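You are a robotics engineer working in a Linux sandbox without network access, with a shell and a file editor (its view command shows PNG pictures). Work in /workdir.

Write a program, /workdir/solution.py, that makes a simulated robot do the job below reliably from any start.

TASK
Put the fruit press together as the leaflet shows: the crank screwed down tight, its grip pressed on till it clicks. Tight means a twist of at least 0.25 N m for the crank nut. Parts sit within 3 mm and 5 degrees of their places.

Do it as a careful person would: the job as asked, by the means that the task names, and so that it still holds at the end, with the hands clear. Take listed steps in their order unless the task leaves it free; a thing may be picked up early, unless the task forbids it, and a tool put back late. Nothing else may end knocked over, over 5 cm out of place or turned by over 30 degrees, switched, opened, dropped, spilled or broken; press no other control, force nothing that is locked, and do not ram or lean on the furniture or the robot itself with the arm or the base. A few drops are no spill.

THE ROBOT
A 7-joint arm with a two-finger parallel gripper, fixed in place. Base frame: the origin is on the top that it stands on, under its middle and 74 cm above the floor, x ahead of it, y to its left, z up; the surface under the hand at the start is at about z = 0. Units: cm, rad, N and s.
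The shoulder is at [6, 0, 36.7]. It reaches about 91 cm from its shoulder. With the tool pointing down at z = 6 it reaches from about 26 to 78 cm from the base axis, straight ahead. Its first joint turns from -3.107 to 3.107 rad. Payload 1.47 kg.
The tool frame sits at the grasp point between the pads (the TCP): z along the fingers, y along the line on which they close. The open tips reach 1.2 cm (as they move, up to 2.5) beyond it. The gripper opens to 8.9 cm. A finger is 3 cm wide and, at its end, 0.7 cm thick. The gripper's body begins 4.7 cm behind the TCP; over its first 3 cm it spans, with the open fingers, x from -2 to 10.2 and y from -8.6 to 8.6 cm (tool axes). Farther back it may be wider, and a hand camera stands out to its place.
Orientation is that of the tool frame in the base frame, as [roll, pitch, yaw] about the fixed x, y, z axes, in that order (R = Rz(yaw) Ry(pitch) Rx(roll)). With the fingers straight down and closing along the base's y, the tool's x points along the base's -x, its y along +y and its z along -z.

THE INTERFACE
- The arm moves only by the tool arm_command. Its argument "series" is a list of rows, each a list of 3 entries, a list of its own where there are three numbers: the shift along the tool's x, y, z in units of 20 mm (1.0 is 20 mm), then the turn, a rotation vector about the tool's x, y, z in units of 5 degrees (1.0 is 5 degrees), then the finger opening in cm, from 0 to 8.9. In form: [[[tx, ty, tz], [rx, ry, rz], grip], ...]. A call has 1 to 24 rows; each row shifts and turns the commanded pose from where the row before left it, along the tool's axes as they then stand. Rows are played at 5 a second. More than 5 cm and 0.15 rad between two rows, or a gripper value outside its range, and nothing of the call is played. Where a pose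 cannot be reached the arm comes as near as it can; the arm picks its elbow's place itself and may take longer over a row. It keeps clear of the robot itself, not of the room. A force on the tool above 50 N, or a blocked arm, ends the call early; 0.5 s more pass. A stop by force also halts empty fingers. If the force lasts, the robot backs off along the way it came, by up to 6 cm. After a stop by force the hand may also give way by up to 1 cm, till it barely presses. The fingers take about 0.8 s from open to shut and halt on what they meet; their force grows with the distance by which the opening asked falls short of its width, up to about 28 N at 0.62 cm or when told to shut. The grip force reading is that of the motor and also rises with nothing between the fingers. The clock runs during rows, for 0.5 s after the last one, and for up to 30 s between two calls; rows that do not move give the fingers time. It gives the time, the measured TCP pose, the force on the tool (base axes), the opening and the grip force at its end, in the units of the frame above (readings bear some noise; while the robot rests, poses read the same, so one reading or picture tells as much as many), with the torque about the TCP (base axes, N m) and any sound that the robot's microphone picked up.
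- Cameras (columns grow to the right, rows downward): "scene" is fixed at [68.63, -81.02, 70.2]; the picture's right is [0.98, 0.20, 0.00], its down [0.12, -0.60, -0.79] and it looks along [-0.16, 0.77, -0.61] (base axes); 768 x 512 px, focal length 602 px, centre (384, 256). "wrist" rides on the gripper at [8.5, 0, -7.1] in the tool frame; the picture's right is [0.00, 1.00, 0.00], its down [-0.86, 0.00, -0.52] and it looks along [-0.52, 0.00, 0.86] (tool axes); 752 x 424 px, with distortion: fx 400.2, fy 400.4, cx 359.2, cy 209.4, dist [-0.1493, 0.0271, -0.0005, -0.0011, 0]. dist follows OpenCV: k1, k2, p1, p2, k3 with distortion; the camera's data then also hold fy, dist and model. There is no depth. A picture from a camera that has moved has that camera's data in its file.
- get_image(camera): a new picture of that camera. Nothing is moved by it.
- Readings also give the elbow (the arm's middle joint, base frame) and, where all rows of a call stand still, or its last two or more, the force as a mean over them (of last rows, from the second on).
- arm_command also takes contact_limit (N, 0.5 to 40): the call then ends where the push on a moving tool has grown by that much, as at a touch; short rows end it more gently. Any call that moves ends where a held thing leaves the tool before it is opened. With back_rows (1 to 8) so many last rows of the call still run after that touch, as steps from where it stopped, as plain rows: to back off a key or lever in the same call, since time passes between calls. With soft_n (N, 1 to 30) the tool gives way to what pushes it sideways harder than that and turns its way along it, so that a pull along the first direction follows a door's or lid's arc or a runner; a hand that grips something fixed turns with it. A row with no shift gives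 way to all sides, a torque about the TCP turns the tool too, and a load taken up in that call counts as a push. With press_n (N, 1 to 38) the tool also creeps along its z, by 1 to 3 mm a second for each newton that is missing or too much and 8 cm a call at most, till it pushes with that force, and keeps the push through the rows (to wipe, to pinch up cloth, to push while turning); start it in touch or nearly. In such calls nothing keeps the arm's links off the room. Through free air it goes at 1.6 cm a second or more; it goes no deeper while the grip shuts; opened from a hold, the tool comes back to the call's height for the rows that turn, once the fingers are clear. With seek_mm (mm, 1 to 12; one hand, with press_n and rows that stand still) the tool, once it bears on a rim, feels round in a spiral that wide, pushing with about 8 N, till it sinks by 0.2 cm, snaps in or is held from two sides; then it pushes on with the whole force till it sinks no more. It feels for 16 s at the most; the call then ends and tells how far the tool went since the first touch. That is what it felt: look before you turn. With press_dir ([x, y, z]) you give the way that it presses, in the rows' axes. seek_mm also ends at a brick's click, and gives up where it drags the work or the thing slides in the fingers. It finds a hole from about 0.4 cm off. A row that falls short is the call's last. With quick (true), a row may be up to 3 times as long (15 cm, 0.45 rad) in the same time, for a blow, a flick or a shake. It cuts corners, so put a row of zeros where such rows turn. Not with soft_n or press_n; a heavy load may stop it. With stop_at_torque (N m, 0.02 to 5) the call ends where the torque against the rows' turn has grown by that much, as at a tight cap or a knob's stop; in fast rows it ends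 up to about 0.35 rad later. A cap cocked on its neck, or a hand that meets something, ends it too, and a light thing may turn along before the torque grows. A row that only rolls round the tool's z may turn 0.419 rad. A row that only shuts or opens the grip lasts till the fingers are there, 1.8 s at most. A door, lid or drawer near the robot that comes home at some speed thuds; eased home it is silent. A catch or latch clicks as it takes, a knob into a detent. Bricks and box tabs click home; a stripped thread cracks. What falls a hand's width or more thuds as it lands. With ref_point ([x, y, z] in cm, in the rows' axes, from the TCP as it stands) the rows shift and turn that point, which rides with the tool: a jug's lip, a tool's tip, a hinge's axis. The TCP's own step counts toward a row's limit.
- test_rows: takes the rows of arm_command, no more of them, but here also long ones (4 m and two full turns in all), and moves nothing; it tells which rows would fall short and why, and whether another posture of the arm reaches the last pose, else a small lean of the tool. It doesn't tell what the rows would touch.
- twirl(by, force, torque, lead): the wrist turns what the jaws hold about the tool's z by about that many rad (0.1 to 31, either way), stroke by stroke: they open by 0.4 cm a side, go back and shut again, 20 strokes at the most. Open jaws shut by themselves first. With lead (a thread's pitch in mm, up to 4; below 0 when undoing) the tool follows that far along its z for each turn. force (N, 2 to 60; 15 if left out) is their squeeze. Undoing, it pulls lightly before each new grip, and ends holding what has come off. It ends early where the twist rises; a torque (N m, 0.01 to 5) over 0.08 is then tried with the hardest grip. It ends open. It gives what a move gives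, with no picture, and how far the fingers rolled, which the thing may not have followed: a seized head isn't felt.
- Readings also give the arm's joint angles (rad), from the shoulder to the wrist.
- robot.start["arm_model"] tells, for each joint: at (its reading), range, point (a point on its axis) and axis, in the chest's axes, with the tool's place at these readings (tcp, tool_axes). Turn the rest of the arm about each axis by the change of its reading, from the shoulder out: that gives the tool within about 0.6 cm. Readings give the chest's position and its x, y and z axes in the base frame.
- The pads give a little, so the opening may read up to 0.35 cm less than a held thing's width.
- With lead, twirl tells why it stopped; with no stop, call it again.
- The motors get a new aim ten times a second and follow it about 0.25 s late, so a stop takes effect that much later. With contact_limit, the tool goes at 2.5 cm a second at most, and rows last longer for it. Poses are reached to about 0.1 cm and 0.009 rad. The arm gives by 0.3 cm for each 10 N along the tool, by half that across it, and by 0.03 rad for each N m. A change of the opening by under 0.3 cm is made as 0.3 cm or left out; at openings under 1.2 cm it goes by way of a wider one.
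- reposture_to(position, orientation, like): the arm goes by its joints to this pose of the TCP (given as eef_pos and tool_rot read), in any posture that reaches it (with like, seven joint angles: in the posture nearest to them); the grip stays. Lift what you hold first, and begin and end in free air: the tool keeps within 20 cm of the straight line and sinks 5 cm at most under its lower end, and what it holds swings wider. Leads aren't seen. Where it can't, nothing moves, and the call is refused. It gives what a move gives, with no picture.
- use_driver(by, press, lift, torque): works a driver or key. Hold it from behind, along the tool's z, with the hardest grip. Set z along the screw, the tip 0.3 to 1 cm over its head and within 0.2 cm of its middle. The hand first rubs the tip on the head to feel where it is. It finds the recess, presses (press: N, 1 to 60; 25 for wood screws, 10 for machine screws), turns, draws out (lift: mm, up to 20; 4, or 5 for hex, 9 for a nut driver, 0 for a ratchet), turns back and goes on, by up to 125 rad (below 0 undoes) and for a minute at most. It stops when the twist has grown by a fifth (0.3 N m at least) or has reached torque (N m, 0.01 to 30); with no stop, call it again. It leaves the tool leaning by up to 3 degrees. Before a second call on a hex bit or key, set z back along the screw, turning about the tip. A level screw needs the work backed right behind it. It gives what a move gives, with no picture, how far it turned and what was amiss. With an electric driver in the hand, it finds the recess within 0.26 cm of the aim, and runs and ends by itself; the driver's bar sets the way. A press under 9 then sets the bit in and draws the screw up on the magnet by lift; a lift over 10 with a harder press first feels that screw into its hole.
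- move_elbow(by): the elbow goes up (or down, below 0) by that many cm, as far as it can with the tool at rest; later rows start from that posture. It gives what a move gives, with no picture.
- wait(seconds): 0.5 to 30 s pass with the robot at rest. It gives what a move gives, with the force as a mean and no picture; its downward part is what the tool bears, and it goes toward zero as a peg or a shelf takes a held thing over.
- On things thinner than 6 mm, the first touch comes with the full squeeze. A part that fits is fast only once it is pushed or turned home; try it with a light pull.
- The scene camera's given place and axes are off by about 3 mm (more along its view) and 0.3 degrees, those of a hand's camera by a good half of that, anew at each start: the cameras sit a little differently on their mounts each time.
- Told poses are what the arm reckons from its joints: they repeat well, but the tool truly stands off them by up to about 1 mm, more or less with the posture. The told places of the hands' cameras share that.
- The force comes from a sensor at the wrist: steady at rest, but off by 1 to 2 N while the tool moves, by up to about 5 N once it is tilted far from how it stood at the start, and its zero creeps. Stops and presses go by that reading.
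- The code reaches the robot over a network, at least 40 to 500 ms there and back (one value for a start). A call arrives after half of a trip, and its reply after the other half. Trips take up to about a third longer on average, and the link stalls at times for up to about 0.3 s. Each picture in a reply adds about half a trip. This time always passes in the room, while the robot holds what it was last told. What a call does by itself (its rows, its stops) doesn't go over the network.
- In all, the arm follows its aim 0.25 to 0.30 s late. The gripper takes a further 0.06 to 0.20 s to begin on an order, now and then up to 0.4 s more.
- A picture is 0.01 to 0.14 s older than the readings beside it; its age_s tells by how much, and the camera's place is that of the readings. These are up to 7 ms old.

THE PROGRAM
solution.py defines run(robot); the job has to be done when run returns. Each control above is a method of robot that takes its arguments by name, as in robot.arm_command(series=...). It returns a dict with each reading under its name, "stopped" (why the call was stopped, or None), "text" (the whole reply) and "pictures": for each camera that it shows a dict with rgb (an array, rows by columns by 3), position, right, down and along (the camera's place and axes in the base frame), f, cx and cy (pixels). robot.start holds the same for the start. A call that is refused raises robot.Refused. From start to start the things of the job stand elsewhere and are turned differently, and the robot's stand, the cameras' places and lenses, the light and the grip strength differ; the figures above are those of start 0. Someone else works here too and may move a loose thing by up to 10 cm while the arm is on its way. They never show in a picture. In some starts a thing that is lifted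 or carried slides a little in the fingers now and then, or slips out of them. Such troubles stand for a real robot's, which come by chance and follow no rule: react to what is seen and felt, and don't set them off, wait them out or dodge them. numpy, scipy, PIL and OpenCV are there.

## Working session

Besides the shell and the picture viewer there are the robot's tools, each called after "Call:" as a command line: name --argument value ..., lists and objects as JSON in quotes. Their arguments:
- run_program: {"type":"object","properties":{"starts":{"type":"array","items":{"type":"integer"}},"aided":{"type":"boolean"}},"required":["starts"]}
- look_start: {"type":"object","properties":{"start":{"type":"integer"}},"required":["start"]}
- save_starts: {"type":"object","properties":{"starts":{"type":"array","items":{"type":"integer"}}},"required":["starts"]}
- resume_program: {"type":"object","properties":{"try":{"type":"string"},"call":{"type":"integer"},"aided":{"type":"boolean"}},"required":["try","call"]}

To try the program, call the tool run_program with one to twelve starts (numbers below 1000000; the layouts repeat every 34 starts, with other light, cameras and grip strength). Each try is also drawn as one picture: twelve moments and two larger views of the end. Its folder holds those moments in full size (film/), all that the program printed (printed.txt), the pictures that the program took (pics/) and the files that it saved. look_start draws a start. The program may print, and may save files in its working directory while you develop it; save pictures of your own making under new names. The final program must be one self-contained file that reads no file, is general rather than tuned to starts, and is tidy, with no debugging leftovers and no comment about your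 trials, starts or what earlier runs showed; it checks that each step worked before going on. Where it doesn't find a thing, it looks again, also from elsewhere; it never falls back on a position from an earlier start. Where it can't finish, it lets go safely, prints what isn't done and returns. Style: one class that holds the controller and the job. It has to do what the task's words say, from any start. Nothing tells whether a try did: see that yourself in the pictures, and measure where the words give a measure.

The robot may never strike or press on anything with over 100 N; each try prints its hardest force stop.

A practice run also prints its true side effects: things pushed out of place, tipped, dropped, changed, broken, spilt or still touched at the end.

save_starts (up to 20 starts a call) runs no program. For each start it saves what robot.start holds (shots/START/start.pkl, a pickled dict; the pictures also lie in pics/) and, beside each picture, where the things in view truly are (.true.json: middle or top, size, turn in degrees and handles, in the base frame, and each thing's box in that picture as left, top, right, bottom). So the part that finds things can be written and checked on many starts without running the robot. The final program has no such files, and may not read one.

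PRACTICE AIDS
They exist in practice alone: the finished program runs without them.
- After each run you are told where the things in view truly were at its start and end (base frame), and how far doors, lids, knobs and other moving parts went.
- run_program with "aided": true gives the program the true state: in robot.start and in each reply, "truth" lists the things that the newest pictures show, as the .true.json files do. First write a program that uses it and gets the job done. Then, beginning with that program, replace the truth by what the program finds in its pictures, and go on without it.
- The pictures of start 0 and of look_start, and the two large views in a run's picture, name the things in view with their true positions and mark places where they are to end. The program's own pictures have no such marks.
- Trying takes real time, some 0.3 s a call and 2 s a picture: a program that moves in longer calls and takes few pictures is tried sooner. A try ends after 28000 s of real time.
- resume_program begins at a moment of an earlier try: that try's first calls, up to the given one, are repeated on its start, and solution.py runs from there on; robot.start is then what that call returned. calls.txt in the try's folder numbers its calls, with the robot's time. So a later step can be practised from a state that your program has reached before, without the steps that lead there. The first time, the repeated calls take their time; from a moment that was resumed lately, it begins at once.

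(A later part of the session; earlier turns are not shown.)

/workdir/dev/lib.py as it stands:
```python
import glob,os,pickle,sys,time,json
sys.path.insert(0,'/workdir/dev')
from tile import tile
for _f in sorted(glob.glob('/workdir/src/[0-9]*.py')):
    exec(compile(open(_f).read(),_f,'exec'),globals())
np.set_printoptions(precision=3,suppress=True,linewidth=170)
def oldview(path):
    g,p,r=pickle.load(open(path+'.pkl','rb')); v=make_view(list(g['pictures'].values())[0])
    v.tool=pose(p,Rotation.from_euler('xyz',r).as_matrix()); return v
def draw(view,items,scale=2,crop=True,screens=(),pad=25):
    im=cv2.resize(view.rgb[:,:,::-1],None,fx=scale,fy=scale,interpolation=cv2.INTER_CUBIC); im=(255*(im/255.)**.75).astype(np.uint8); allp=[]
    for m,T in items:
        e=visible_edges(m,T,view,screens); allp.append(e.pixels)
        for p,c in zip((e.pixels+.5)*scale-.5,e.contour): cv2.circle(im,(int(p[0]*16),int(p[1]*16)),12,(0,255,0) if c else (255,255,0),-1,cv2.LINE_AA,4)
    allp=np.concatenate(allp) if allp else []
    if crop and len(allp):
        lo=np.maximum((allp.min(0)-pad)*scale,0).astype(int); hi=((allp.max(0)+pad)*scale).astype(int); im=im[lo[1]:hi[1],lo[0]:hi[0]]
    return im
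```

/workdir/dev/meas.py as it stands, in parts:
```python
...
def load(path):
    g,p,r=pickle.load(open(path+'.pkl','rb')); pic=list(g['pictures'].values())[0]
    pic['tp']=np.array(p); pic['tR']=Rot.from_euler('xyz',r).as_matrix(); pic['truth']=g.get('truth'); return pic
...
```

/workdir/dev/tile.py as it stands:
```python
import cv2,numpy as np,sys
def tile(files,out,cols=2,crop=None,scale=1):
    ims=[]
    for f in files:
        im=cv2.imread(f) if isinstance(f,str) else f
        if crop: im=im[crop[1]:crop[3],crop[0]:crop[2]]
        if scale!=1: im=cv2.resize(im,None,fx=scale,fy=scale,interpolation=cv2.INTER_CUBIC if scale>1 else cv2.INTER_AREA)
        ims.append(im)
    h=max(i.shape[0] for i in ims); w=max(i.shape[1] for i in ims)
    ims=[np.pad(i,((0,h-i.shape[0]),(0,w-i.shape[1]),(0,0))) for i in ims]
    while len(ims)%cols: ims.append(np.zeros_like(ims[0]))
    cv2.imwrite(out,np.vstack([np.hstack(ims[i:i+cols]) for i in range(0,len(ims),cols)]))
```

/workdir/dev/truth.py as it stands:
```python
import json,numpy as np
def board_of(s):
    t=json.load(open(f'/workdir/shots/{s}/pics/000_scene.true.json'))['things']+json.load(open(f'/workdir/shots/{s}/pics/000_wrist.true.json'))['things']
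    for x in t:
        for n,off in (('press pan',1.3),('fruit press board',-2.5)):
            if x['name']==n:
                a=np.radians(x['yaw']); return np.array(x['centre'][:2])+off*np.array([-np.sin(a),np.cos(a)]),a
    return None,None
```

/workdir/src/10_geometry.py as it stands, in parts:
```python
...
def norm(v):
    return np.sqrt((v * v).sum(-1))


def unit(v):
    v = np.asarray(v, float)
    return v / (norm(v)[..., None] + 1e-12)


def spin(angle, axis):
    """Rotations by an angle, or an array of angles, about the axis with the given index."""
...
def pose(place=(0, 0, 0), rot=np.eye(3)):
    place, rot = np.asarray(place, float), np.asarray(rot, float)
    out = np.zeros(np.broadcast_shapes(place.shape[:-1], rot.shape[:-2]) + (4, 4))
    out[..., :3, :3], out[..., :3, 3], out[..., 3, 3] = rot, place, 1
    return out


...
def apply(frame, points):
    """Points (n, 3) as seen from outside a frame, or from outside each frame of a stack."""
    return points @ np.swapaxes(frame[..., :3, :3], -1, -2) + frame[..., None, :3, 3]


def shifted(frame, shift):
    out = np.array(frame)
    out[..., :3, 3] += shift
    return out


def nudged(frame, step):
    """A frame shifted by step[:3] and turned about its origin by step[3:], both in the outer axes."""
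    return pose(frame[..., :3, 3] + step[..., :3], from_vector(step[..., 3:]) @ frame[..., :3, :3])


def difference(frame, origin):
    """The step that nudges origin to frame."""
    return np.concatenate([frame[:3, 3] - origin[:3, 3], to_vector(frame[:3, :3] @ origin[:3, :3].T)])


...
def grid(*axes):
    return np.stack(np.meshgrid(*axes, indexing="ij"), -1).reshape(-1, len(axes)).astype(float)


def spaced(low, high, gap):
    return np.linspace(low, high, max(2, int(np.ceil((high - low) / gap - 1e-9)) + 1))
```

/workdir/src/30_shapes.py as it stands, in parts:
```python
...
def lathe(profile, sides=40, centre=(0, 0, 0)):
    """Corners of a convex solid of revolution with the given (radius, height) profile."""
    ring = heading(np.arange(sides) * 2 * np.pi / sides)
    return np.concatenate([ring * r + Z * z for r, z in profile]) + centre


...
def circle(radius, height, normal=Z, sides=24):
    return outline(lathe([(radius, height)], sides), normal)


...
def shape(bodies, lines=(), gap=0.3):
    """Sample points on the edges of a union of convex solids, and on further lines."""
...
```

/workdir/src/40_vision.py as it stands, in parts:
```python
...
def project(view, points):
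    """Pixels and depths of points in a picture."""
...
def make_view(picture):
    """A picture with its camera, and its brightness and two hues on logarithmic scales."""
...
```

```bash
cd /workdir/src; cat > 20_arm.py <<'E'
# ------------------------------------------------------------------------------------------- arm and hand

SHOULDER = np.array([6.0, 0.0, 36.7])
UPPER_ARM = np.array([5.25, 0.0, 29.3])
FOREARM = np.array([-7.75, 0.0, 34.25])
WRIST = np.array([-7.6, 0.0, 9.7])
HAND_LENGTH = 14.98
JOINT_LOW = np.array([-3.054, -2.024, -3.054, -0.052, -3.054, -1.658, -3.054])
JOINT_HIGH = np.array([3.054, 2.059, 3.054, 3.159, 3.054, 3.106, 3.054])
JOINT_AXES = (2, 1, 2, 1, 2, 1, 2)
WIDE_OPEN = 8.9

# Balls that cover the links: the joint that carries each, its centre from that joint, and its radius.
LINK_BALLS = [(2, (0, 0, 12), 7.0), (2, (0, 0, 20), 6.5), (2, (5.25, 0, 29.3), 8.0),
              (3, (-7.75, 0, 4), 6.5), (3, (-7.75, 0, 12), 5.5), (3, (-7.75, 0, 19), 5.0),
              (4, (0, 0, -10), 5.0), (4, (0, -3, -5), 4.8), (4, (0, -3.5, 0), 4.8), (4, (0, 1, 0), 4.8),
              (5, (-4, 0, 0), 4.8), (5, (-7.6, 0, -2.5), 4.8), (5, (-7.6, 0, 2.5), 4.6), (5, (-7.6, 0, 7), 4.6)]
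LINK_RADII = np.array([ball[2] for ball in LINK_BALLS])


def joint_frames(joints):
    """The axes of each link, the point on each joint's axis and the tool's pose, for one posture or many."""
    joints = np.asarray(joints, float)
    rots = [spin(joints[..., 0], 2)]
    for k in range(1, 7):
        rots.append(rots[-1] @ spin(joints[..., k], JOINT_AXES[k]))
    shoulder = SHOULDER + 0 * joints[..., :3]
    elbow = shoulder + rots[2] @ UPPER_ARM
    wrist = elbow + rots[3] @ FOREARM
    flange = wrist + rots[5] @ WRIST
    tool = pose(flange + rots[6][..., 2] * HAND_LENGTH, rots[6] * [-1, -1, 1])
    return rots, [shoulder, shoulder, shoulder, elbow, wrist, wrist, flange], tool


def tool_pose(joints):
    return joint_frames(joints)[2]


def link_balls(joints):
    rots, places, _ = joint_frames(joints)
    return np.stack([places[k] + rots[k] @ np.array(centre, float) for k, centre, _ in LINK_BALLS], -2)


def joint_room(joints):
    return np.minimum(joints - JOINT_LOW, JOINT_HIGH - joints).min(-1)


def postures(tool, count=90):
    """All postures that reach a tool pose, for evenly spaced angles of the last joint."""
    last = np.linspace(JOINT_LOW[6], JOINT_HIGH[6], count)
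    hand = tool[:3, :3] @ spin(-last - np.pi, 2)
    reach = tool[:3, 3] - tool[:3, 2] * HAND_LENGTH - hand @ WRIST - SHOULDER
    upper, fore = norm(UPPER_ARM), norm(FOREARM)
    cosine = (norm(reach) ** 2 - upper ** 2 - fore ** 2) / (2 * upper * fore)
    keep = np.abs(cosine) < 0.9995
    last, hand, line = last[keep], hand[keep], unit(reach[keep])
    bend = np.arccos(cosine[keep]) + np.arctan2(UPPER_ARM[0], UPPER_ARM[2]) - np.arctan2(FOREARM[0], FOREARM[2])
    elbow = spin(bend, 1)
    chord = unit(UPPER_ARM + elbow @ FOREARM)
    local = np.stack([np.cross(Y, chord), Y + 0 * chord, chord], 1)
    slant = (local @ elbow[:, :, 2:])[..., 0]
    along = (hand[:, :, 1] * line).sum(1)
    across = hand[:, :, 1] - line * along[:, None]
    swivel = -slant[:, 2] * along / (slant[:, 0] * norm(across) + 1e-12)
    out = []
    for side in (1, -1):
        sine = side * np.sqrt(np.clip(1 - swivel ** 2, 0, 1))
        x = unit(across) * swivel[:, None] + np.cross(line, unit(across)) * sine[:, None]
        arm = np.stack([x, np.cross(line, x), line], 2) @ local
        rest = np.swapaxes(arm @ elbow, 1, 2) @ hand
        roll, pitch = np.arctan2(-rest[:, 0, 1], rest[:, 1, 1]), np.arctan2(-rest[:, 2, 0], rest[:, 2, 2])
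        pitch = np.where(pitch < -2.4, pitch + 2 * np.pi, pitch)
        for s in (1, -1):
            out.append(np.stack([np.arctan2(s * arm[:, 1, 2], s * arm[:, 0, 2]),
                                 s * np.arccos(np.clip(arm[:, 2, 2], -1, 1)),
                                 np.arctan2(s * arm[:, 2, 1], -s * arm[:, 2, 0]),
                                 bend, roll, pitch, last], 1)[np.abs(swivel) < 1])
    out = np.concatenate(out)
    return out[joint_room(out) > 0.1]


def follow(joints, goal):
    """The postures by which the arm takes the tool straight to a pose, or None if it can't."""
    start = tool_pose(joints)
    way = difference(goal, start)
    count = int(max(norm(way[:3]) / 2, norm(way[3:]) / 0.12)) + 1
    path = [np.array(joints, float)]
    for share in np.arange(1, count + 1) / count:
        aim, joints = nudged(start, way * share), path[-1]
        for _ in range(12):
            rots, places, tool = joint_frames(joints)
            error = difference(aim, tool) * [1, 1, 1, 20, 20, 20]
            if norm(error) < 0.03:
                break
            axes = np.array([rot[:, k] for rot, k in zip(rots, JOINT_AXES)])
            jacobian = np.hstack([np.cross(axes, tool[:3, 3] - places), 20 * axes]).T
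            joints = joints + jacobian.T @ np.linalg.solve(jacobian @ jacobian.T + 0.05 * np.eye(6), error)
        else:
            return None
        if joint_room(joints) < 0.03 or np.abs(joints - path[-1]).max() > 0.6:
            return None
        path.append(joints)
    return np.array(path)


def awkwardness(joints):
    """A cost that favours a high elbow, an untwisted arm and joints far from their ends."""
    elbow = joint_frames(joints)[1][3]
    room = np.minimum(joints - JOINT_LOW, JOINT_HIGH - joints)
    return (0.4 * joints[..., 2] ** 2 + 0.12 * joints[..., 4] ** 2 + 0.03 * (66 - elbow[..., 2])
            + 8 * (np.maximum(0.55 - room, 0) ** 2).sum(-1) + 6 * np.maximum(0.75 - joints[..., 3], 0)
            + np.maximum(np.abs(joints[..., 0]) - 1.7, 0))


def tip_reach(opening):
    """How far the fingertips stand beyond the tool's centre; they swing on links."""
    return np.sqrt(5.5 ** 2 - (opening / 2 - 0.9) ** 2) - 3.0


def balls(centres, radius):
    return np.column_stack([centres, np.broadcast_to(radius, len(centres))])


def both_sides(cloud):
    return np.vstack([cloud, cloud * np.array([1, -1, 1, 1])[:cloud.shape[1]]])


def finger_balls(opening, gap=0.5):
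    half, tip = opening / 2, tip_reach(opening)
    pad = grid(spaced(-1.4, 1.4, gap), [half + 0.1, half + 0.58], spaced(tip - 3.9, tip - 0.1, gap))
    back = grid(spaced(-0.8, 0.8, gap), [half + 1.2], spaced(tip - 3.9, tip - 1.0, gap))
    return both_sides(balls(np.vstack([pad, back]), 0.1))


def body_balls(opening, gap=1.2):
    """Balls over the finger links, the gripper's body and the camera."""
    joint = np.array([0, opening / 2 + 1.15, tip_reach(opening) - 4.55])
    knuckle = [0, np.interp(opening, (0, 3.3, 6, 8.9), (4.5, 6.1, 7.3, 8.1)),
               np.interp(opening, (0, 3.3, 6, 8.9), (-4.4, -5.0, -5.8, -7.0))]
    outer = np.vstack([np.linspace(joint, joint + [0, 1.6, -1.75], 4), np.linspace(joint + [0, 1.6, -1.75], knuckle, 4),
                       np.linspace(knuckle, [0, 4, -8.5], 4)])
    inner = np.vstack([np.linspace(joint, [0, 2, -7], 5)[:3] + side * X for side in (-0.7, 0.7)])
    shell = grid(spaced(-1, 1, gap / 2), spaced(-1, 1, gap / 4), spaced(-15, -5.6, gap))
    shell = shell[(np.abs(shell[:, :2]).max(1) > 0.99) | (shell[:, 2] > -5.7)]
    shell[:, 0] *= np.interp(shell[:, 2], (-15, -5.6), (2.8, 1.8))
    shell[:, 1] *= 4.0
    return np.vstack([both_sides(balls(np.vstack([outer, inner]), 0.75)), balls(shell, 0.9),
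                      balls(grid([-4.8], [-0.9, 0.9], [-11.2, -10, -8.9]), 1.0),
                      balls(np.array([[9.3, -0.5, -8.4], [9.3, 0.5, -8.4]]), 1.8),
                      balls(np.linspace([4, 0, -11.8], [7.6, 0, -9.4], 4), 1.0), balls(grid([0], [-4.8, 4.8], [-16.4]), 1.3)])


def hand_balls(opening):
    return np.vstack([finger_balls(opening), body_balls(opening)])


def rough_hand_balls(opening):
    """A few large balls around the whole hand, for moves through free air."""
    half, tip = opening / 2, tip_reach(opening)
    fingers = balls(grid([-0.8, 0.8], [half + 0.5], tip - np.array([0.7, 2.3, 4.0])), 1.1)
    links = np.array([[0, half + 2.6, tip - 6.2, 1.5], [0, np.interp(opening, (0, 8.9), (4.3, 7.6)), tip - 7.7, 1.7]])
    body = balls(grid([0], [2.6], [-7.6, -10.5, -14]), np.array([3.4, 3.7, 4.0]))
    return np.vstack([both_sides(np.vstack([fingers, links, body])),
                      [[-4, 0, -10, 2.8], [9.3, 0, -8.4, 2.2], [5.5, 0, -10.8, 2.0]]])


def block(xs, ys, zs):
    """An obstacle that is a box."""
    low, high = np.array([xs, ys, zs], float).T
    return Record(frame=pose((low + high) / 2), size=(high - low) / 2, bore=None)


def drum(radius, zs, bore=0.0, centre=(0, 0)):
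    """An obstacle that is an upright cylinder or tube."""
    return Record(frame=pose((*centre, (zs[0] + zs[1]) / 2)), size=np.array([radius, radius, (zs[1] - zs[0]) / 2]),
                  bore=bore)


def placed(obstacles, frame):
    return [Record(frame=frame @ o.frame, size=o.size, bore=o.bore) for o in obstacles]


def distances(points, obstacles, far=6.0):
    """The distance from each point to the nearest obstacle, up to far; it is below zero inside one."""
    flat = points.reshape(-1, 3)
    out = np.full(len(flat), far)
    low, high = flat.min(0) - far, flat.max(0) + far
    for o in obstacles:
        centre, extent = o.frame[:3, 3], np.abs(o.frame[:3, :3]) @ o.size
        if (centre - extent > high).any() or (centre + extent < low).any():
            continue
        x, y, z = np.abs(o.frame[:3, :3].T @ (flat - centre).T)
        if o.bore is None:
            a, b = x - o.size[0], y - o.size[1]
        else:
            radius = np.hypot(x, y)
            a, b = radius - o.size[0], (o.bore or -far) - radius
        c = z - o.size[2]
        outside = np.sqrt(np.maximum(a, 0) ** 2 + np.maximum(b, 0) ** 2 + np.maximum(c, 0) ** 2)
        out = np.minimum(out, outside + np.minimum(np.maximum(np.maximum(a, b), c), 0))
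    return out.reshape(points.shape[:-1])


def clearance(cloud, frames, obstacles, far=6.0):
    """The least gap between a cloud of balls, carried by each of the frames, and the obstacles."""
    return (distances(apply(frames, cloud[:, :3]), obstacles, far + cloud[:, 3].max()) - cloud[:, 3]).min(-1)


TABLE = [block((-200, 200), (-200, 200), (-50, 0))]
STAND = [block((-15, 13.4), (-13.4, 22), (6.5, 10)), drum(10.0, (0, 7)), drum(3.2, (10, 120), centre=(-11.5, 17)),
         drum(6.4, (10, 12), centre=SHOULDER[:2]), drum(5.4, (10, 42), centre=SHOULDER[:2])]


def arm_clearance(joints, cloud, obstacles):
    """The least gap between the arm and the obstacles, or between the arm and itself or its hand."""
    centres, tool = link_balls(joints), tool_pose(joints)
    outside = (distances(centres[..., 1:, :], obstacles, 14.0) - LINK_RADII[1:]).min(-1)
    hand = apply(tool, cloud[:, :3])
    ends = np.concatenate([hand, centres[..., 7:, :]], -2)
    upper = norm(ends[..., None, :] - centres[..., None, :2, :]) - LINK_RADII[:2]
    upper = (upper.min(-1) - np.concatenate([cloud[:, 3], LINK_RADII[7:]])).min(-1)
    top = (norm(ends - SHOULDER) - 8.0 - np.concatenate([cloud[:, 3], LINK_RADII[7:]])).min(-1)
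    fore = ((norm(hand[..., None, :] - centres[..., None, 2:7, :]) - LINK_RADII[2:7]).min(-1) - cloud[:, 3]).min(-1)
    return np.minimum(np.minimum(outside, top), np.minimum(upper, fore + 1.0))


E
cd ../dev; python3 - <<'E'
from lib import *
from truth import board_of
ims=[]
for s in (1,7,8,6):
    d=pickle.load(open(f'../shots/{s}/start.pkl','rb')); v=make_view(d['pictures']['scene']); im=v.rgb[:,:,::-1].copy()
    q=np.array(d['joint angles']); c=link_balls(q); T=tool_pose(q)
    qs=postures(T); assert np.abs(tool_pose(qs)-T).max()<1e-6
    h=rough_hand_balls(8.9)
    for p,r in list(zip(c,LINK_RADII))+list(zip(apply(T,h[:,:3]),h[:,3])):
        uv,z=project(v,p[None]); cv2.circle(im,tuple(map(int,uv[0])),int(r*v.focal[0]/z[0]),(0,200,255),1)
    o,a=board_of(s); B=pose([*o,0],spin(a,2))
    def line(P,col=(0,255,0)):
        uv,z=project(v,np.array(P,float)); cv2.polylines(im,[uv.astype(np.int32)],False,col,1)
    line(apply(B,np.array([[7,19.85,0],[49,19.85,0],[49,32.5,26.5],[7,32.5,26.5],[7,19.85,0],[7,39.15,0]])))
    line(apply(B,np.array([[-60,44,0],[60,44,0],[60,44,25],[-60,44,25],[-60,44,0]])),(255,0,0))
    line([[-15,-13.4,10],[13.4,-13.4,10],[13.4,22,10],[-15,22,10],[-15,-13.4,10]]);line([[13.4,22,6.5],[13.4,-13.4,6.5],[-15,-13.4,6.5]])
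    line(lathe([(10,0)]),(0,0,255))
    ims.append(im); print(arm_clearance(q,h,TABLE+STAND), len(hand_balls(3)))
t=time.time(); follow(q,shifted(T,[0,0,-10])); print(time.time()-t)
tile(ims,'a.png',2)
E
```

```text
5.971774393793336 588
6.0 588
6.0 588
6.0 588
0.004271507263183594
```

View /workdir/dev/a.png

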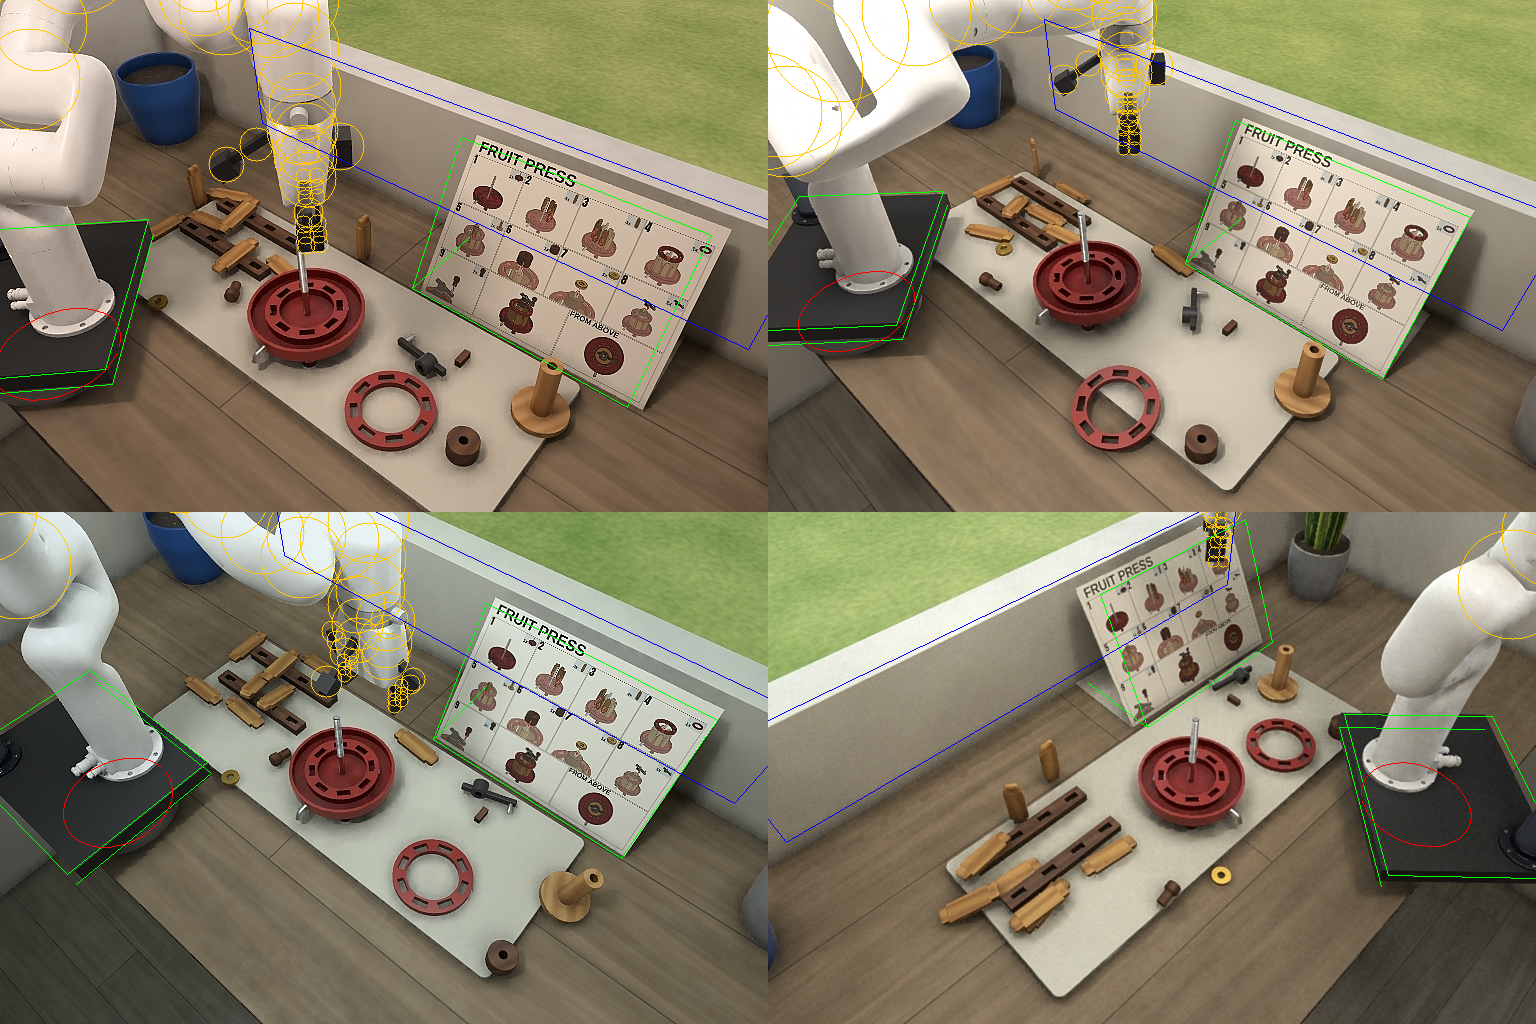

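```bash
cd /workdir; ls; ls src dev runs; cat src/10_geometry.py src/20_arm.py
```

```text
dev
pics
runs
shots
solution.py
src
start0
dev:
a.png
b.png
base.py
dims.py
kin0.py
lib.py
meas.py
sheet.py
sheet0.png
sheet12.png
sheet16.png
sheet20.png
sheet24.png
sheet28.png
sheet32.png
sheet4.png
sheet8.png
tile.py
truth.py

runs:
002_start1
004_start0
005_start3
006_start1
007_start1

src:
10_geometry.py
20_arm.py
30_shapes.py
40_vision.py
"""Puts the fruit press together: eight staves, ring, plunger, spacer, washer, crank nut and grip.

Every part is found by fitting its shape to pictures, is measured again in the fingers, is put on under
force control and is then looked at in its place. Lengths are in cm, poses are 4 x 4 matrices.
"""
from types import SimpleNamespace as Record

import cv2
import numpy as np
from scipy.optimize import least_squares
from scipy.spatial import ConvexHull
from scipy.spatial.transform import Rotation

# ---------------------------------------------------------------------------------------------- geometry

X, Y, Z = np.eye(3)
DEG = np.pi / 180


def norm(v):
    return np.sqrt((v * v).sum(-1))


def unit(v):
    v = np.asarray(v, float)
    return v / (norm(v)[..., None] + 1e-12)


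def spin(angle, axis):
    """Rotations by an angle, or an array of angles, about the axis with the given index."""
    angle = np.asarray(angle, float)
    i, j = (axis + 1) % 3, (axis + 2) % 3
    rot = np.zeros(angle.shape + (3, 3))
    rot[..., axis, axis] = 1
    rot[..., i, i] = rot[..., j, j] = np.cos(angle)
    rot[..., j, i] = np.sin(angle)
    rot[..., i, j] = -np.sin(angle)
    return rot


def from_vector(vector):
    return Rotation.from_rotvec(vector).as_matrix()


def to_vector(rot):
    return Rotation.from_matrix(rot).as_rotvec()


def swing(a, b):
    """The least rotation that takes direction a to direction b."""
    axis = np.cross(a, b)
    return from_vector(unit(axis) * np.arctan2(norm(axis), np.dot(a, b)))


def pose(place=(0, 0, 0), rot=np.eye(3)):
    place, rot = np.asarray(place, float), np.asarray(rot, float)
    out = np.zeros(np.broadcast_shapes(place.shape[:-1], rot.shape[:-2]) + (4, 4))
    out[..., :3, :3], out[..., :3, 3], out[..., 3, 3] = rot, place, 1
    return out


def turned(angle, axis=2):
    return pose(rot=spin(angle, axis))


def inverse(frame):
    rot = np.swapaxes(frame[..., :3, :3], -1, -2)
    return pose(-(rot @ frame[..., :3, 3:])[..., 0], rot)


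def apply(frame, points):
    """Points (n, 3) as seen from outside a frame, or from outside each frame of a stack."""
    return points @ np.swapaxes(frame[..., :3, :3], -1, -2) + frame[..., None, :3, 3]


def shifted(frame, shift):
    out = np.array(frame)
    out[..., :3, 3] += shift
    return out


def nudged(frame, step):
    """A frame shifted by step[:3] and turned about its origin by step[3:], both in the outer axes."""
    return pose(frame[..., :3, 3] + step[..., :3], from_vector(step[..., 3:]) @ frame[..., :3, :3])


def difference(frame, origin):
    """The step that nudges origin to frame."""
    return np.concatenate([frame[:3, 3] - origin[:3, 3], to_vector(frame[:3, :3] @ origin[:3, :3].T)])


def angle_between(a, b):
    return float(np.arccos(np.clip(np.dot(unit(a), unit(b)), -1, 1)))


def heading(angle):
    angle = np.asarray(angle, float)
    return np.stack([np.cos(angle), np.sin(angle), 0 * angle], -1)


def grid(*axes):
    return np.stack(np.meshgrid(*axes, indexing="ij"), -1).reshape(-1, len(axes)).astype(float)


def spaced(low, high, gap):
    return np.linspace(low, high, max(2, int(np.ceil((high - low) / gap - 1e-9)) + 1))


# ------------------------------------------------------------------------------------------- arm and hand

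SHOULDER = np.array([6.0, 0.0, 36.7])
UPPER_ARM = np.array([5.25, 0.0, 29.3])
FOREARM = np.array([-7.75, 0.0, 34.25])
WRIST = np.array([-7.6, 0.0, 9.7])
HAND_LENGTH = 14.98
JOINT_LOW = np.array([-3.054, -2.024, -3.054, -0.052, -3.054, -1.658, -3.054])
JOINT_HIGH = np.array([3.054, 2.059, 3.054, 3.159, 3.054, 3.106, 3.054])
JOINT_AXES = (2, 1, 2, 1, 2, 1, 2)
WIDE_OPEN = 8.9

# Balls that cover the links: the joint that carries each, its centre from that joint, and its radius.
LINK_BALLS = [(2, (0, 0, 12), 7.0), (2, (0, 0, 20), 6.5), (2, (5.25, 0, 29.3), 8.0),
              (3, (-7.75, 0, 4), 6.5), (3, (-7.75, 0, 12), 5.5), (3, (-7.75, 0, 19), 5.0),
              (4, (0, 0, -10), 5.0), (4, (0, -3, -5), 4.8), (4, (0, -3.5, 0), 4.8), (4, (0, 1, 0), 4.8),
              (5, (-4, 0, 0), 4.8), (5, (-7.6, 0, -2.5), 4.8), (5, (-7.6, 0, 2.5), 4.6), (5, (-7.6, 0, 7), 4.6)]
LINK_RADII = np.array([ball[2] for ball in LINK_BALLS])


def joint_frames(joints):
    """The axes of each link, the point on each joint's axis and the tool's pose, for one posture or many."""
    joints = np.asarray(joints, float)
    rots = [spin(joints[..., 0], 2)]
    for k in range(1, 7):
        rots.append(rots[-1] @ spin(joints[..., k], JOINT_AXES[k]))
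    shoulder = SHOULDER + 0 * joints[..., :3]
    elbow = shoulder + rots[2] @ UPPER_ARM
    wrist = elbow + rots[3] @ FOREARM
    flange = wrist + rots[5] @ WRIST
    tool = pose(flange + rots[6][..., 2] * HAND_LENGTH, rots[6] * [-1, -1, 1])
    return rots, [shoulder, shoulder, shoulder, elbow, wrist, wrist, flange], tool


def tool_pose(joints):
    return joint_frames(joints)[2]


def link_balls(joints):
    rots, places, _ = joint_frames(joints)
    return np.stack([places[k] + rots[k] @ np.array(centre, float) for k, centre, _ in LINK_BALLS], -2)


def joint_room(joints):
    return np.minimum(joints - JOINT_LOW, JOINT_HIGH - joints).min(-1)


def postures(tool, count=90):
    """All postures that reach a tool pose, for evenly spaced angles of the last joint."""
    last = np.linspace(JOINT_LOW[6], JOINT_HIGH[6], count)
    hand = tool[:3, :3] @ spin(-last - np.pi, 2)
    reach = tool[:3, 3] - tool[:3, 2] * HAND_LENGTH - hand @ WRIST - SHOULDER
    upper, fore = norm(UPPER_ARM), norm(FOREARM)
    cosine = (norm(reach) ** 2 - upper ** 2 - fore ** 2) / (2 * upper * fore)
    keep = np.abs(cosine) < 0.9995
    last, hand, line = last[keep], hand[keep], unit(reach[keep])
    bend = np.arccos(cosine[keep]) + np.arctan2(UPPER_ARM[0], UPPER_ARM[2]) - np.arctan2(FOREARM[0], FOREARM[2])
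    elbow = spin(bend, 1)
    chord = unit(UPPER_ARM + elbow @ FOREARM)
    local = np.stack([np.cross(Y, chord), Y + 0 * chord, chord], 1)
    slant = (local @ elbow[:, :, 2:])[..., 0]
    along = (hand[:, :, 1] * line).sum(1)
    across = hand[:, :, 1] - line * along[:, None]
    swivel = -slant[:, 2] * along / (slant[:, 0] * norm(across) + 1e-12)
    out = []
    for side in (1, -1):
        sine = side * np.sqrt(np.clip(1 - swivel ** 2, 0, 1))
        x = unit(across) * swivel[:, None] + np.cross(line, unit(across)) * sine[:, None]
        arm = np.stack([x, np.cross(line, x), line], 2) @ local
        rest = np.swapaxes(arm @ elbow, 1, 2) @ hand
        roll, pitch = np.arctan2(-rest[:, 0, 1], rest[:, 1, 1]), np.arctan2(-rest[:, 2, 0], rest[:, 2, 2])
        pitch = np.where(pitch < -2.4, pitch + 2 * np.pi, pitch)
        for s in (1, -1):
            out.append(np.stack([np.arctan2(s * arm[:, 1, 2], s * arm[:, 0, 2]),
                                 s * np.arccos(np.clip(arm[:, 2, 2], -1, 1)),
                                 np.arctan2(s * arm[:, 2, 1], -s * arm[:, 2, 0]),
                                 bend, roll, pitch, last], 1)[np.abs(swivel) < 1])
    out = np.concatenate(out)
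    return out[joint_room(out) > 0.1]


def follow(joints, goal):
    """The postures by which the arm takes the tool straight to a pose, or None if it can't."""
    start = tool_pose(joints)
    way = difference(goal, start)
    count = int(max(norm(way[:3]) / 2, norm(way[3:]) / 0.12)) + 1
    path = [np.array(joints, float)]
    for share in np.arange(1, count + 1) / count:
        aim, joints = nudged(start, way * share), path[-1]
        for _ in range(12):
            rots, places, tool = joint_frames(joints)
            error = difference(aim, tool) * [1, 1, 1, 20, 20, 20]
            if norm(error) < 0.03:
                break
            axes = np.array([rot[:, k] for rot, k in zip(rots, JOINT_AXES)])
            jacobian = np.hstack([np.cross(axes, tool[:3, 3] - places), 20 * axes]).T
            joints = joints + jacobian.T @ np.linalg.solve(jacobian @ jacobian.T + 0.05 * np.eye(6), error)
        else:
            return None
        if joint_room(joints) < 0.03 or np.abs(joints - path[-1]).max() > 0.6:
            return None
        path.append(joints)


def awkwardness(joints):
    """A cost that favours a high elbow, an untwisted arm and joints far from their ends."""
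    elbow = joint_frames(joints)[1][3]
    room = np.minimum(joints - JOINT_LOW, JOINT_HIGH - joints)
    return (0.4 * joints[..., 2] ** 2 + 0.12 * joints[..., 4] ** 2 + 0.03 * (66 - elbow[..., 2])
            + 8 * (np.maximum(0.55 - room, 0) ** 2).sum(-1) + 6 * np.maximum(0.75 - joints[..., 3], 0)
            + np.maximum(np.abs(joints[..., 0]) - 1.7, 0))


def tip_reach(opening):
    """How far the fingertips stand beyond the tool's centre; they swing on links."""
    return np.sqrt(5.5 ** 2 - (opening / 2 - 0.9) ** 2) - 3.0


def balls(centres, radius):
    return np.column_stack([centres, np.broadcast_to(radius, len(centres))])


def both_sides(cloud):
    return np.vstack([cloud, cloud * np.array([1, -1, 1, 1])[:cloud.shape[1]]])


def finger_balls(opening, gap=0.5):
    half, tip = opening / 2, tip_reach(opening)
    pad = grid(spaced(-1.4, 1.4, gap), [half + 0.1, half + 0.58], spaced(tip - 3.9, tip - 0.1, gap))
    back = grid(spaced(-0.8, 0.8, gap), [half + 1.2], spaced(tip - 3.9, tip - 1.0, gap))
    return both_sides(balls(np.vstack([pad, back]), 0.1))


def body_balls(opening, gap=1.2):
    """Balls over the finger links, the gripper's body and the camera."""
    joint = np.array([0, opening / 2 + 1.15, tip_reach(opening) - 4.55])
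    knuckle = [0, np.interp(opening, (0, 3.3, 6, 8.9), (4.5, 6.1, 7.3, 8.1)),
               np.interp(opening, (0, 3.3, 6, 8.9), (-4.4, -5.0, -5.8, -7.0))]
    outer = np.vstack([np.linspace(joint, joint + [0, 1.6, -1.75], 4), np.linspace(joint + [0, 1.6, -1.75], knuckle, 4),
                       np.linspace(knuckle, [0, 4, -8.5], 4)])
    inner = np.vstack([np.linspace(joint, [0, 2, -7], 5)[:3] + side * X for side in (-0.7, 0.7)])
    shell = grid(spaced(-1, 1, gap / 2), spaced(-1, 1, gap / 4), spaced(-15, -5.6, gap))
    shell = shell[(np.abs(shell[:, :2]).max(1) > 0.99) | (shell[:, 2] > -5.7)]
    shell[:, 0] *= np.interp(shell[:, 2], (-15, -5.6), (2.8, 1.8))
    shell[:, 1] *= 4.0
    return np.vstack([both_sides(balls(np.vstack([outer, inner]), 0.75)), balls(shell, 0.9),
                      balls(grid([-4.8], [-0.9, 0.9], [-11.2, -10, -8.9]), 1.0),
                      balls(np.array([[9.3, -0.5, -8.4], [9.3, 0.5, -8.4]]), 1.8),
                      balls(np.linspace([4, 0, -11.8], [7.6, 0, -9.4], 4), 1.0), balls(grid([0], [-4.8, 4.8], [-16.4]), 1.3)])


def hand_balls(opening):
    return np.vstack([finger_balls(opening), body_balls(opening)])


def rough_hand_balls(opening):
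    """A few large balls around the whole hand, for moves through free air."""
    half, tip = opening / 2, tip_reach(opening)
    fingers = balls(grid([-0.8, 0.8], [half + 0.5], tip - np.array([0.7, 2.3, 4.0])), 1.1)
    links = np.array([[0, half + 2.6, tip - 6.2, 1.5], [0, np.interp(opening, (0, 8.9), (4.3, 7.6)), tip - 7.7, 1.7]])
    body = balls(grid([0], [2.6], [-7.6, -10.5, -14]), np.array([3.4, 3.7, 4.0]))
    return np.vstack([both_sides(np.vstack([fingers, links, body])),
                      [[-4, 0, -10, 2.8], [9.3, 0, -8.4, 2.2], [5.5, 0, -10.8, 2.0]]])


def block(xs, ys, zs):
    """An obstacle that is a box."""
    low, high = np.array([xs, ys, zs], float).T
    return Record(frame=pose((low + high) / 2), size=(high - low) / 2, bore=None)


def drum(radius, zs, bore=0.0, centre=(0, 0)):
    """An obstacle that is an upright cylinder or tube."""
    return Record(frame=pose((*centre, (zs[0] + zs[1]) / 2)), size=np.array([radius, radius, (zs[1] - zs[0]) / 2]),
                  bore=bore)


def placed(obstacles, frame):
    return [Record(frame=frame @ o.frame, size=o.size, bore=o.bore) for o in obstacles]


def distances(points, obstacles, far=6.0):
    """The distance from each point to the nearest obstacle, up to far; it is below zero inside one."""
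    flat = points.reshape(-1, 3)
    out = np.full(len(flat), far)
    low, high = flat.min(0) - far, flat.max(0) + far
    for o in obstacles:
        centre, extent = o.frame[:3, 3], np.abs(o.frame[:3, :3]) @ o.size
        if (centre - extent > high).any() or (centre + extent < low).any():
            continue
        x, y, z = np.abs(o.frame[:3, :3].T @ (flat - centre).T)
        if o.bore is None:
            a, b = x - o.size[0], y - o.size[1]
        else:
            radius = np.hypot(x, y)
            a, b = radius - o.size[0], (o.bore or -far) - radius
        c = z - o.size[2]
        outside = np.sqrt(np.maximum(a, 0) ** 2 + np.maximum(b, 0) ** 2 + np.maximum(c, 0) ** 2)
        out = np.minimum(out, outside + np.minimum(np.maximum(np.maximum(a, b), c), 0))
    return out.reshape(points.shape[:-1])


def clearance(cloud, frames, obstacles, far=6.0):
    """The least gap between a cloud of balls, carried by each of the frames, and the obstacles."""
    return (distances(apply(frames, cloud[:, :3]), obstacles, far + cloud[:, 3].max()) - cloud[:, 3]).min(-1)


TABLE = [block((-200, 200), (-200, 200), (-50, 0))]
STAND = [block((-15, 13.4), (-13.4, 22), (6.5, 10)), drum(10.0, (0, 7)), drum(3.2, (10, 120), centre=(-11.5, 17)),
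         drum(6.4, (10, 12), centre=SHOULDER[:2]), drum(5.4, (10, 42), centre=SHOULDER[:2])]


def arm_clearance(joints, cloud, obstacles):
    """The least gap between the arm and the obstacles, or between the arm and itself or its hand."""
    centres, tool = link_balls(joints), tool_pose(joints)
    outside = (distances(centres[..., 1:, :], obstacles, 14.0) - LINK_RADII[1:]).min(-1)
    hand = apply(tool, cloud[:, :3])
    ends = np.concatenate([hand, centres[..., 7:, :]], -2)
    upper = norm(ends[..., None, :] - centres[..., None, :2, :]) - LINK_RADII[:2]
    upper = (upper.min(-1) - np.concatenate([cloud[:, 3], LINK_RADII[7:]])).min(-1)
    top = (norm(ends - SHOULDER) - 8.0 - np.concatenate([cloud[:, 3], LINK_RADII[7:]])).min(-1)
    fore = ((norm(hand[..., None, :] - centres[..., None, 2:7, :]) - LINK_RADII[2:7]).min(-1) - cloud[:, 3]).min(-1)
    return np.minimum(np.minimum(outside, top), np.minimum(upper, fore + 1.0))
```

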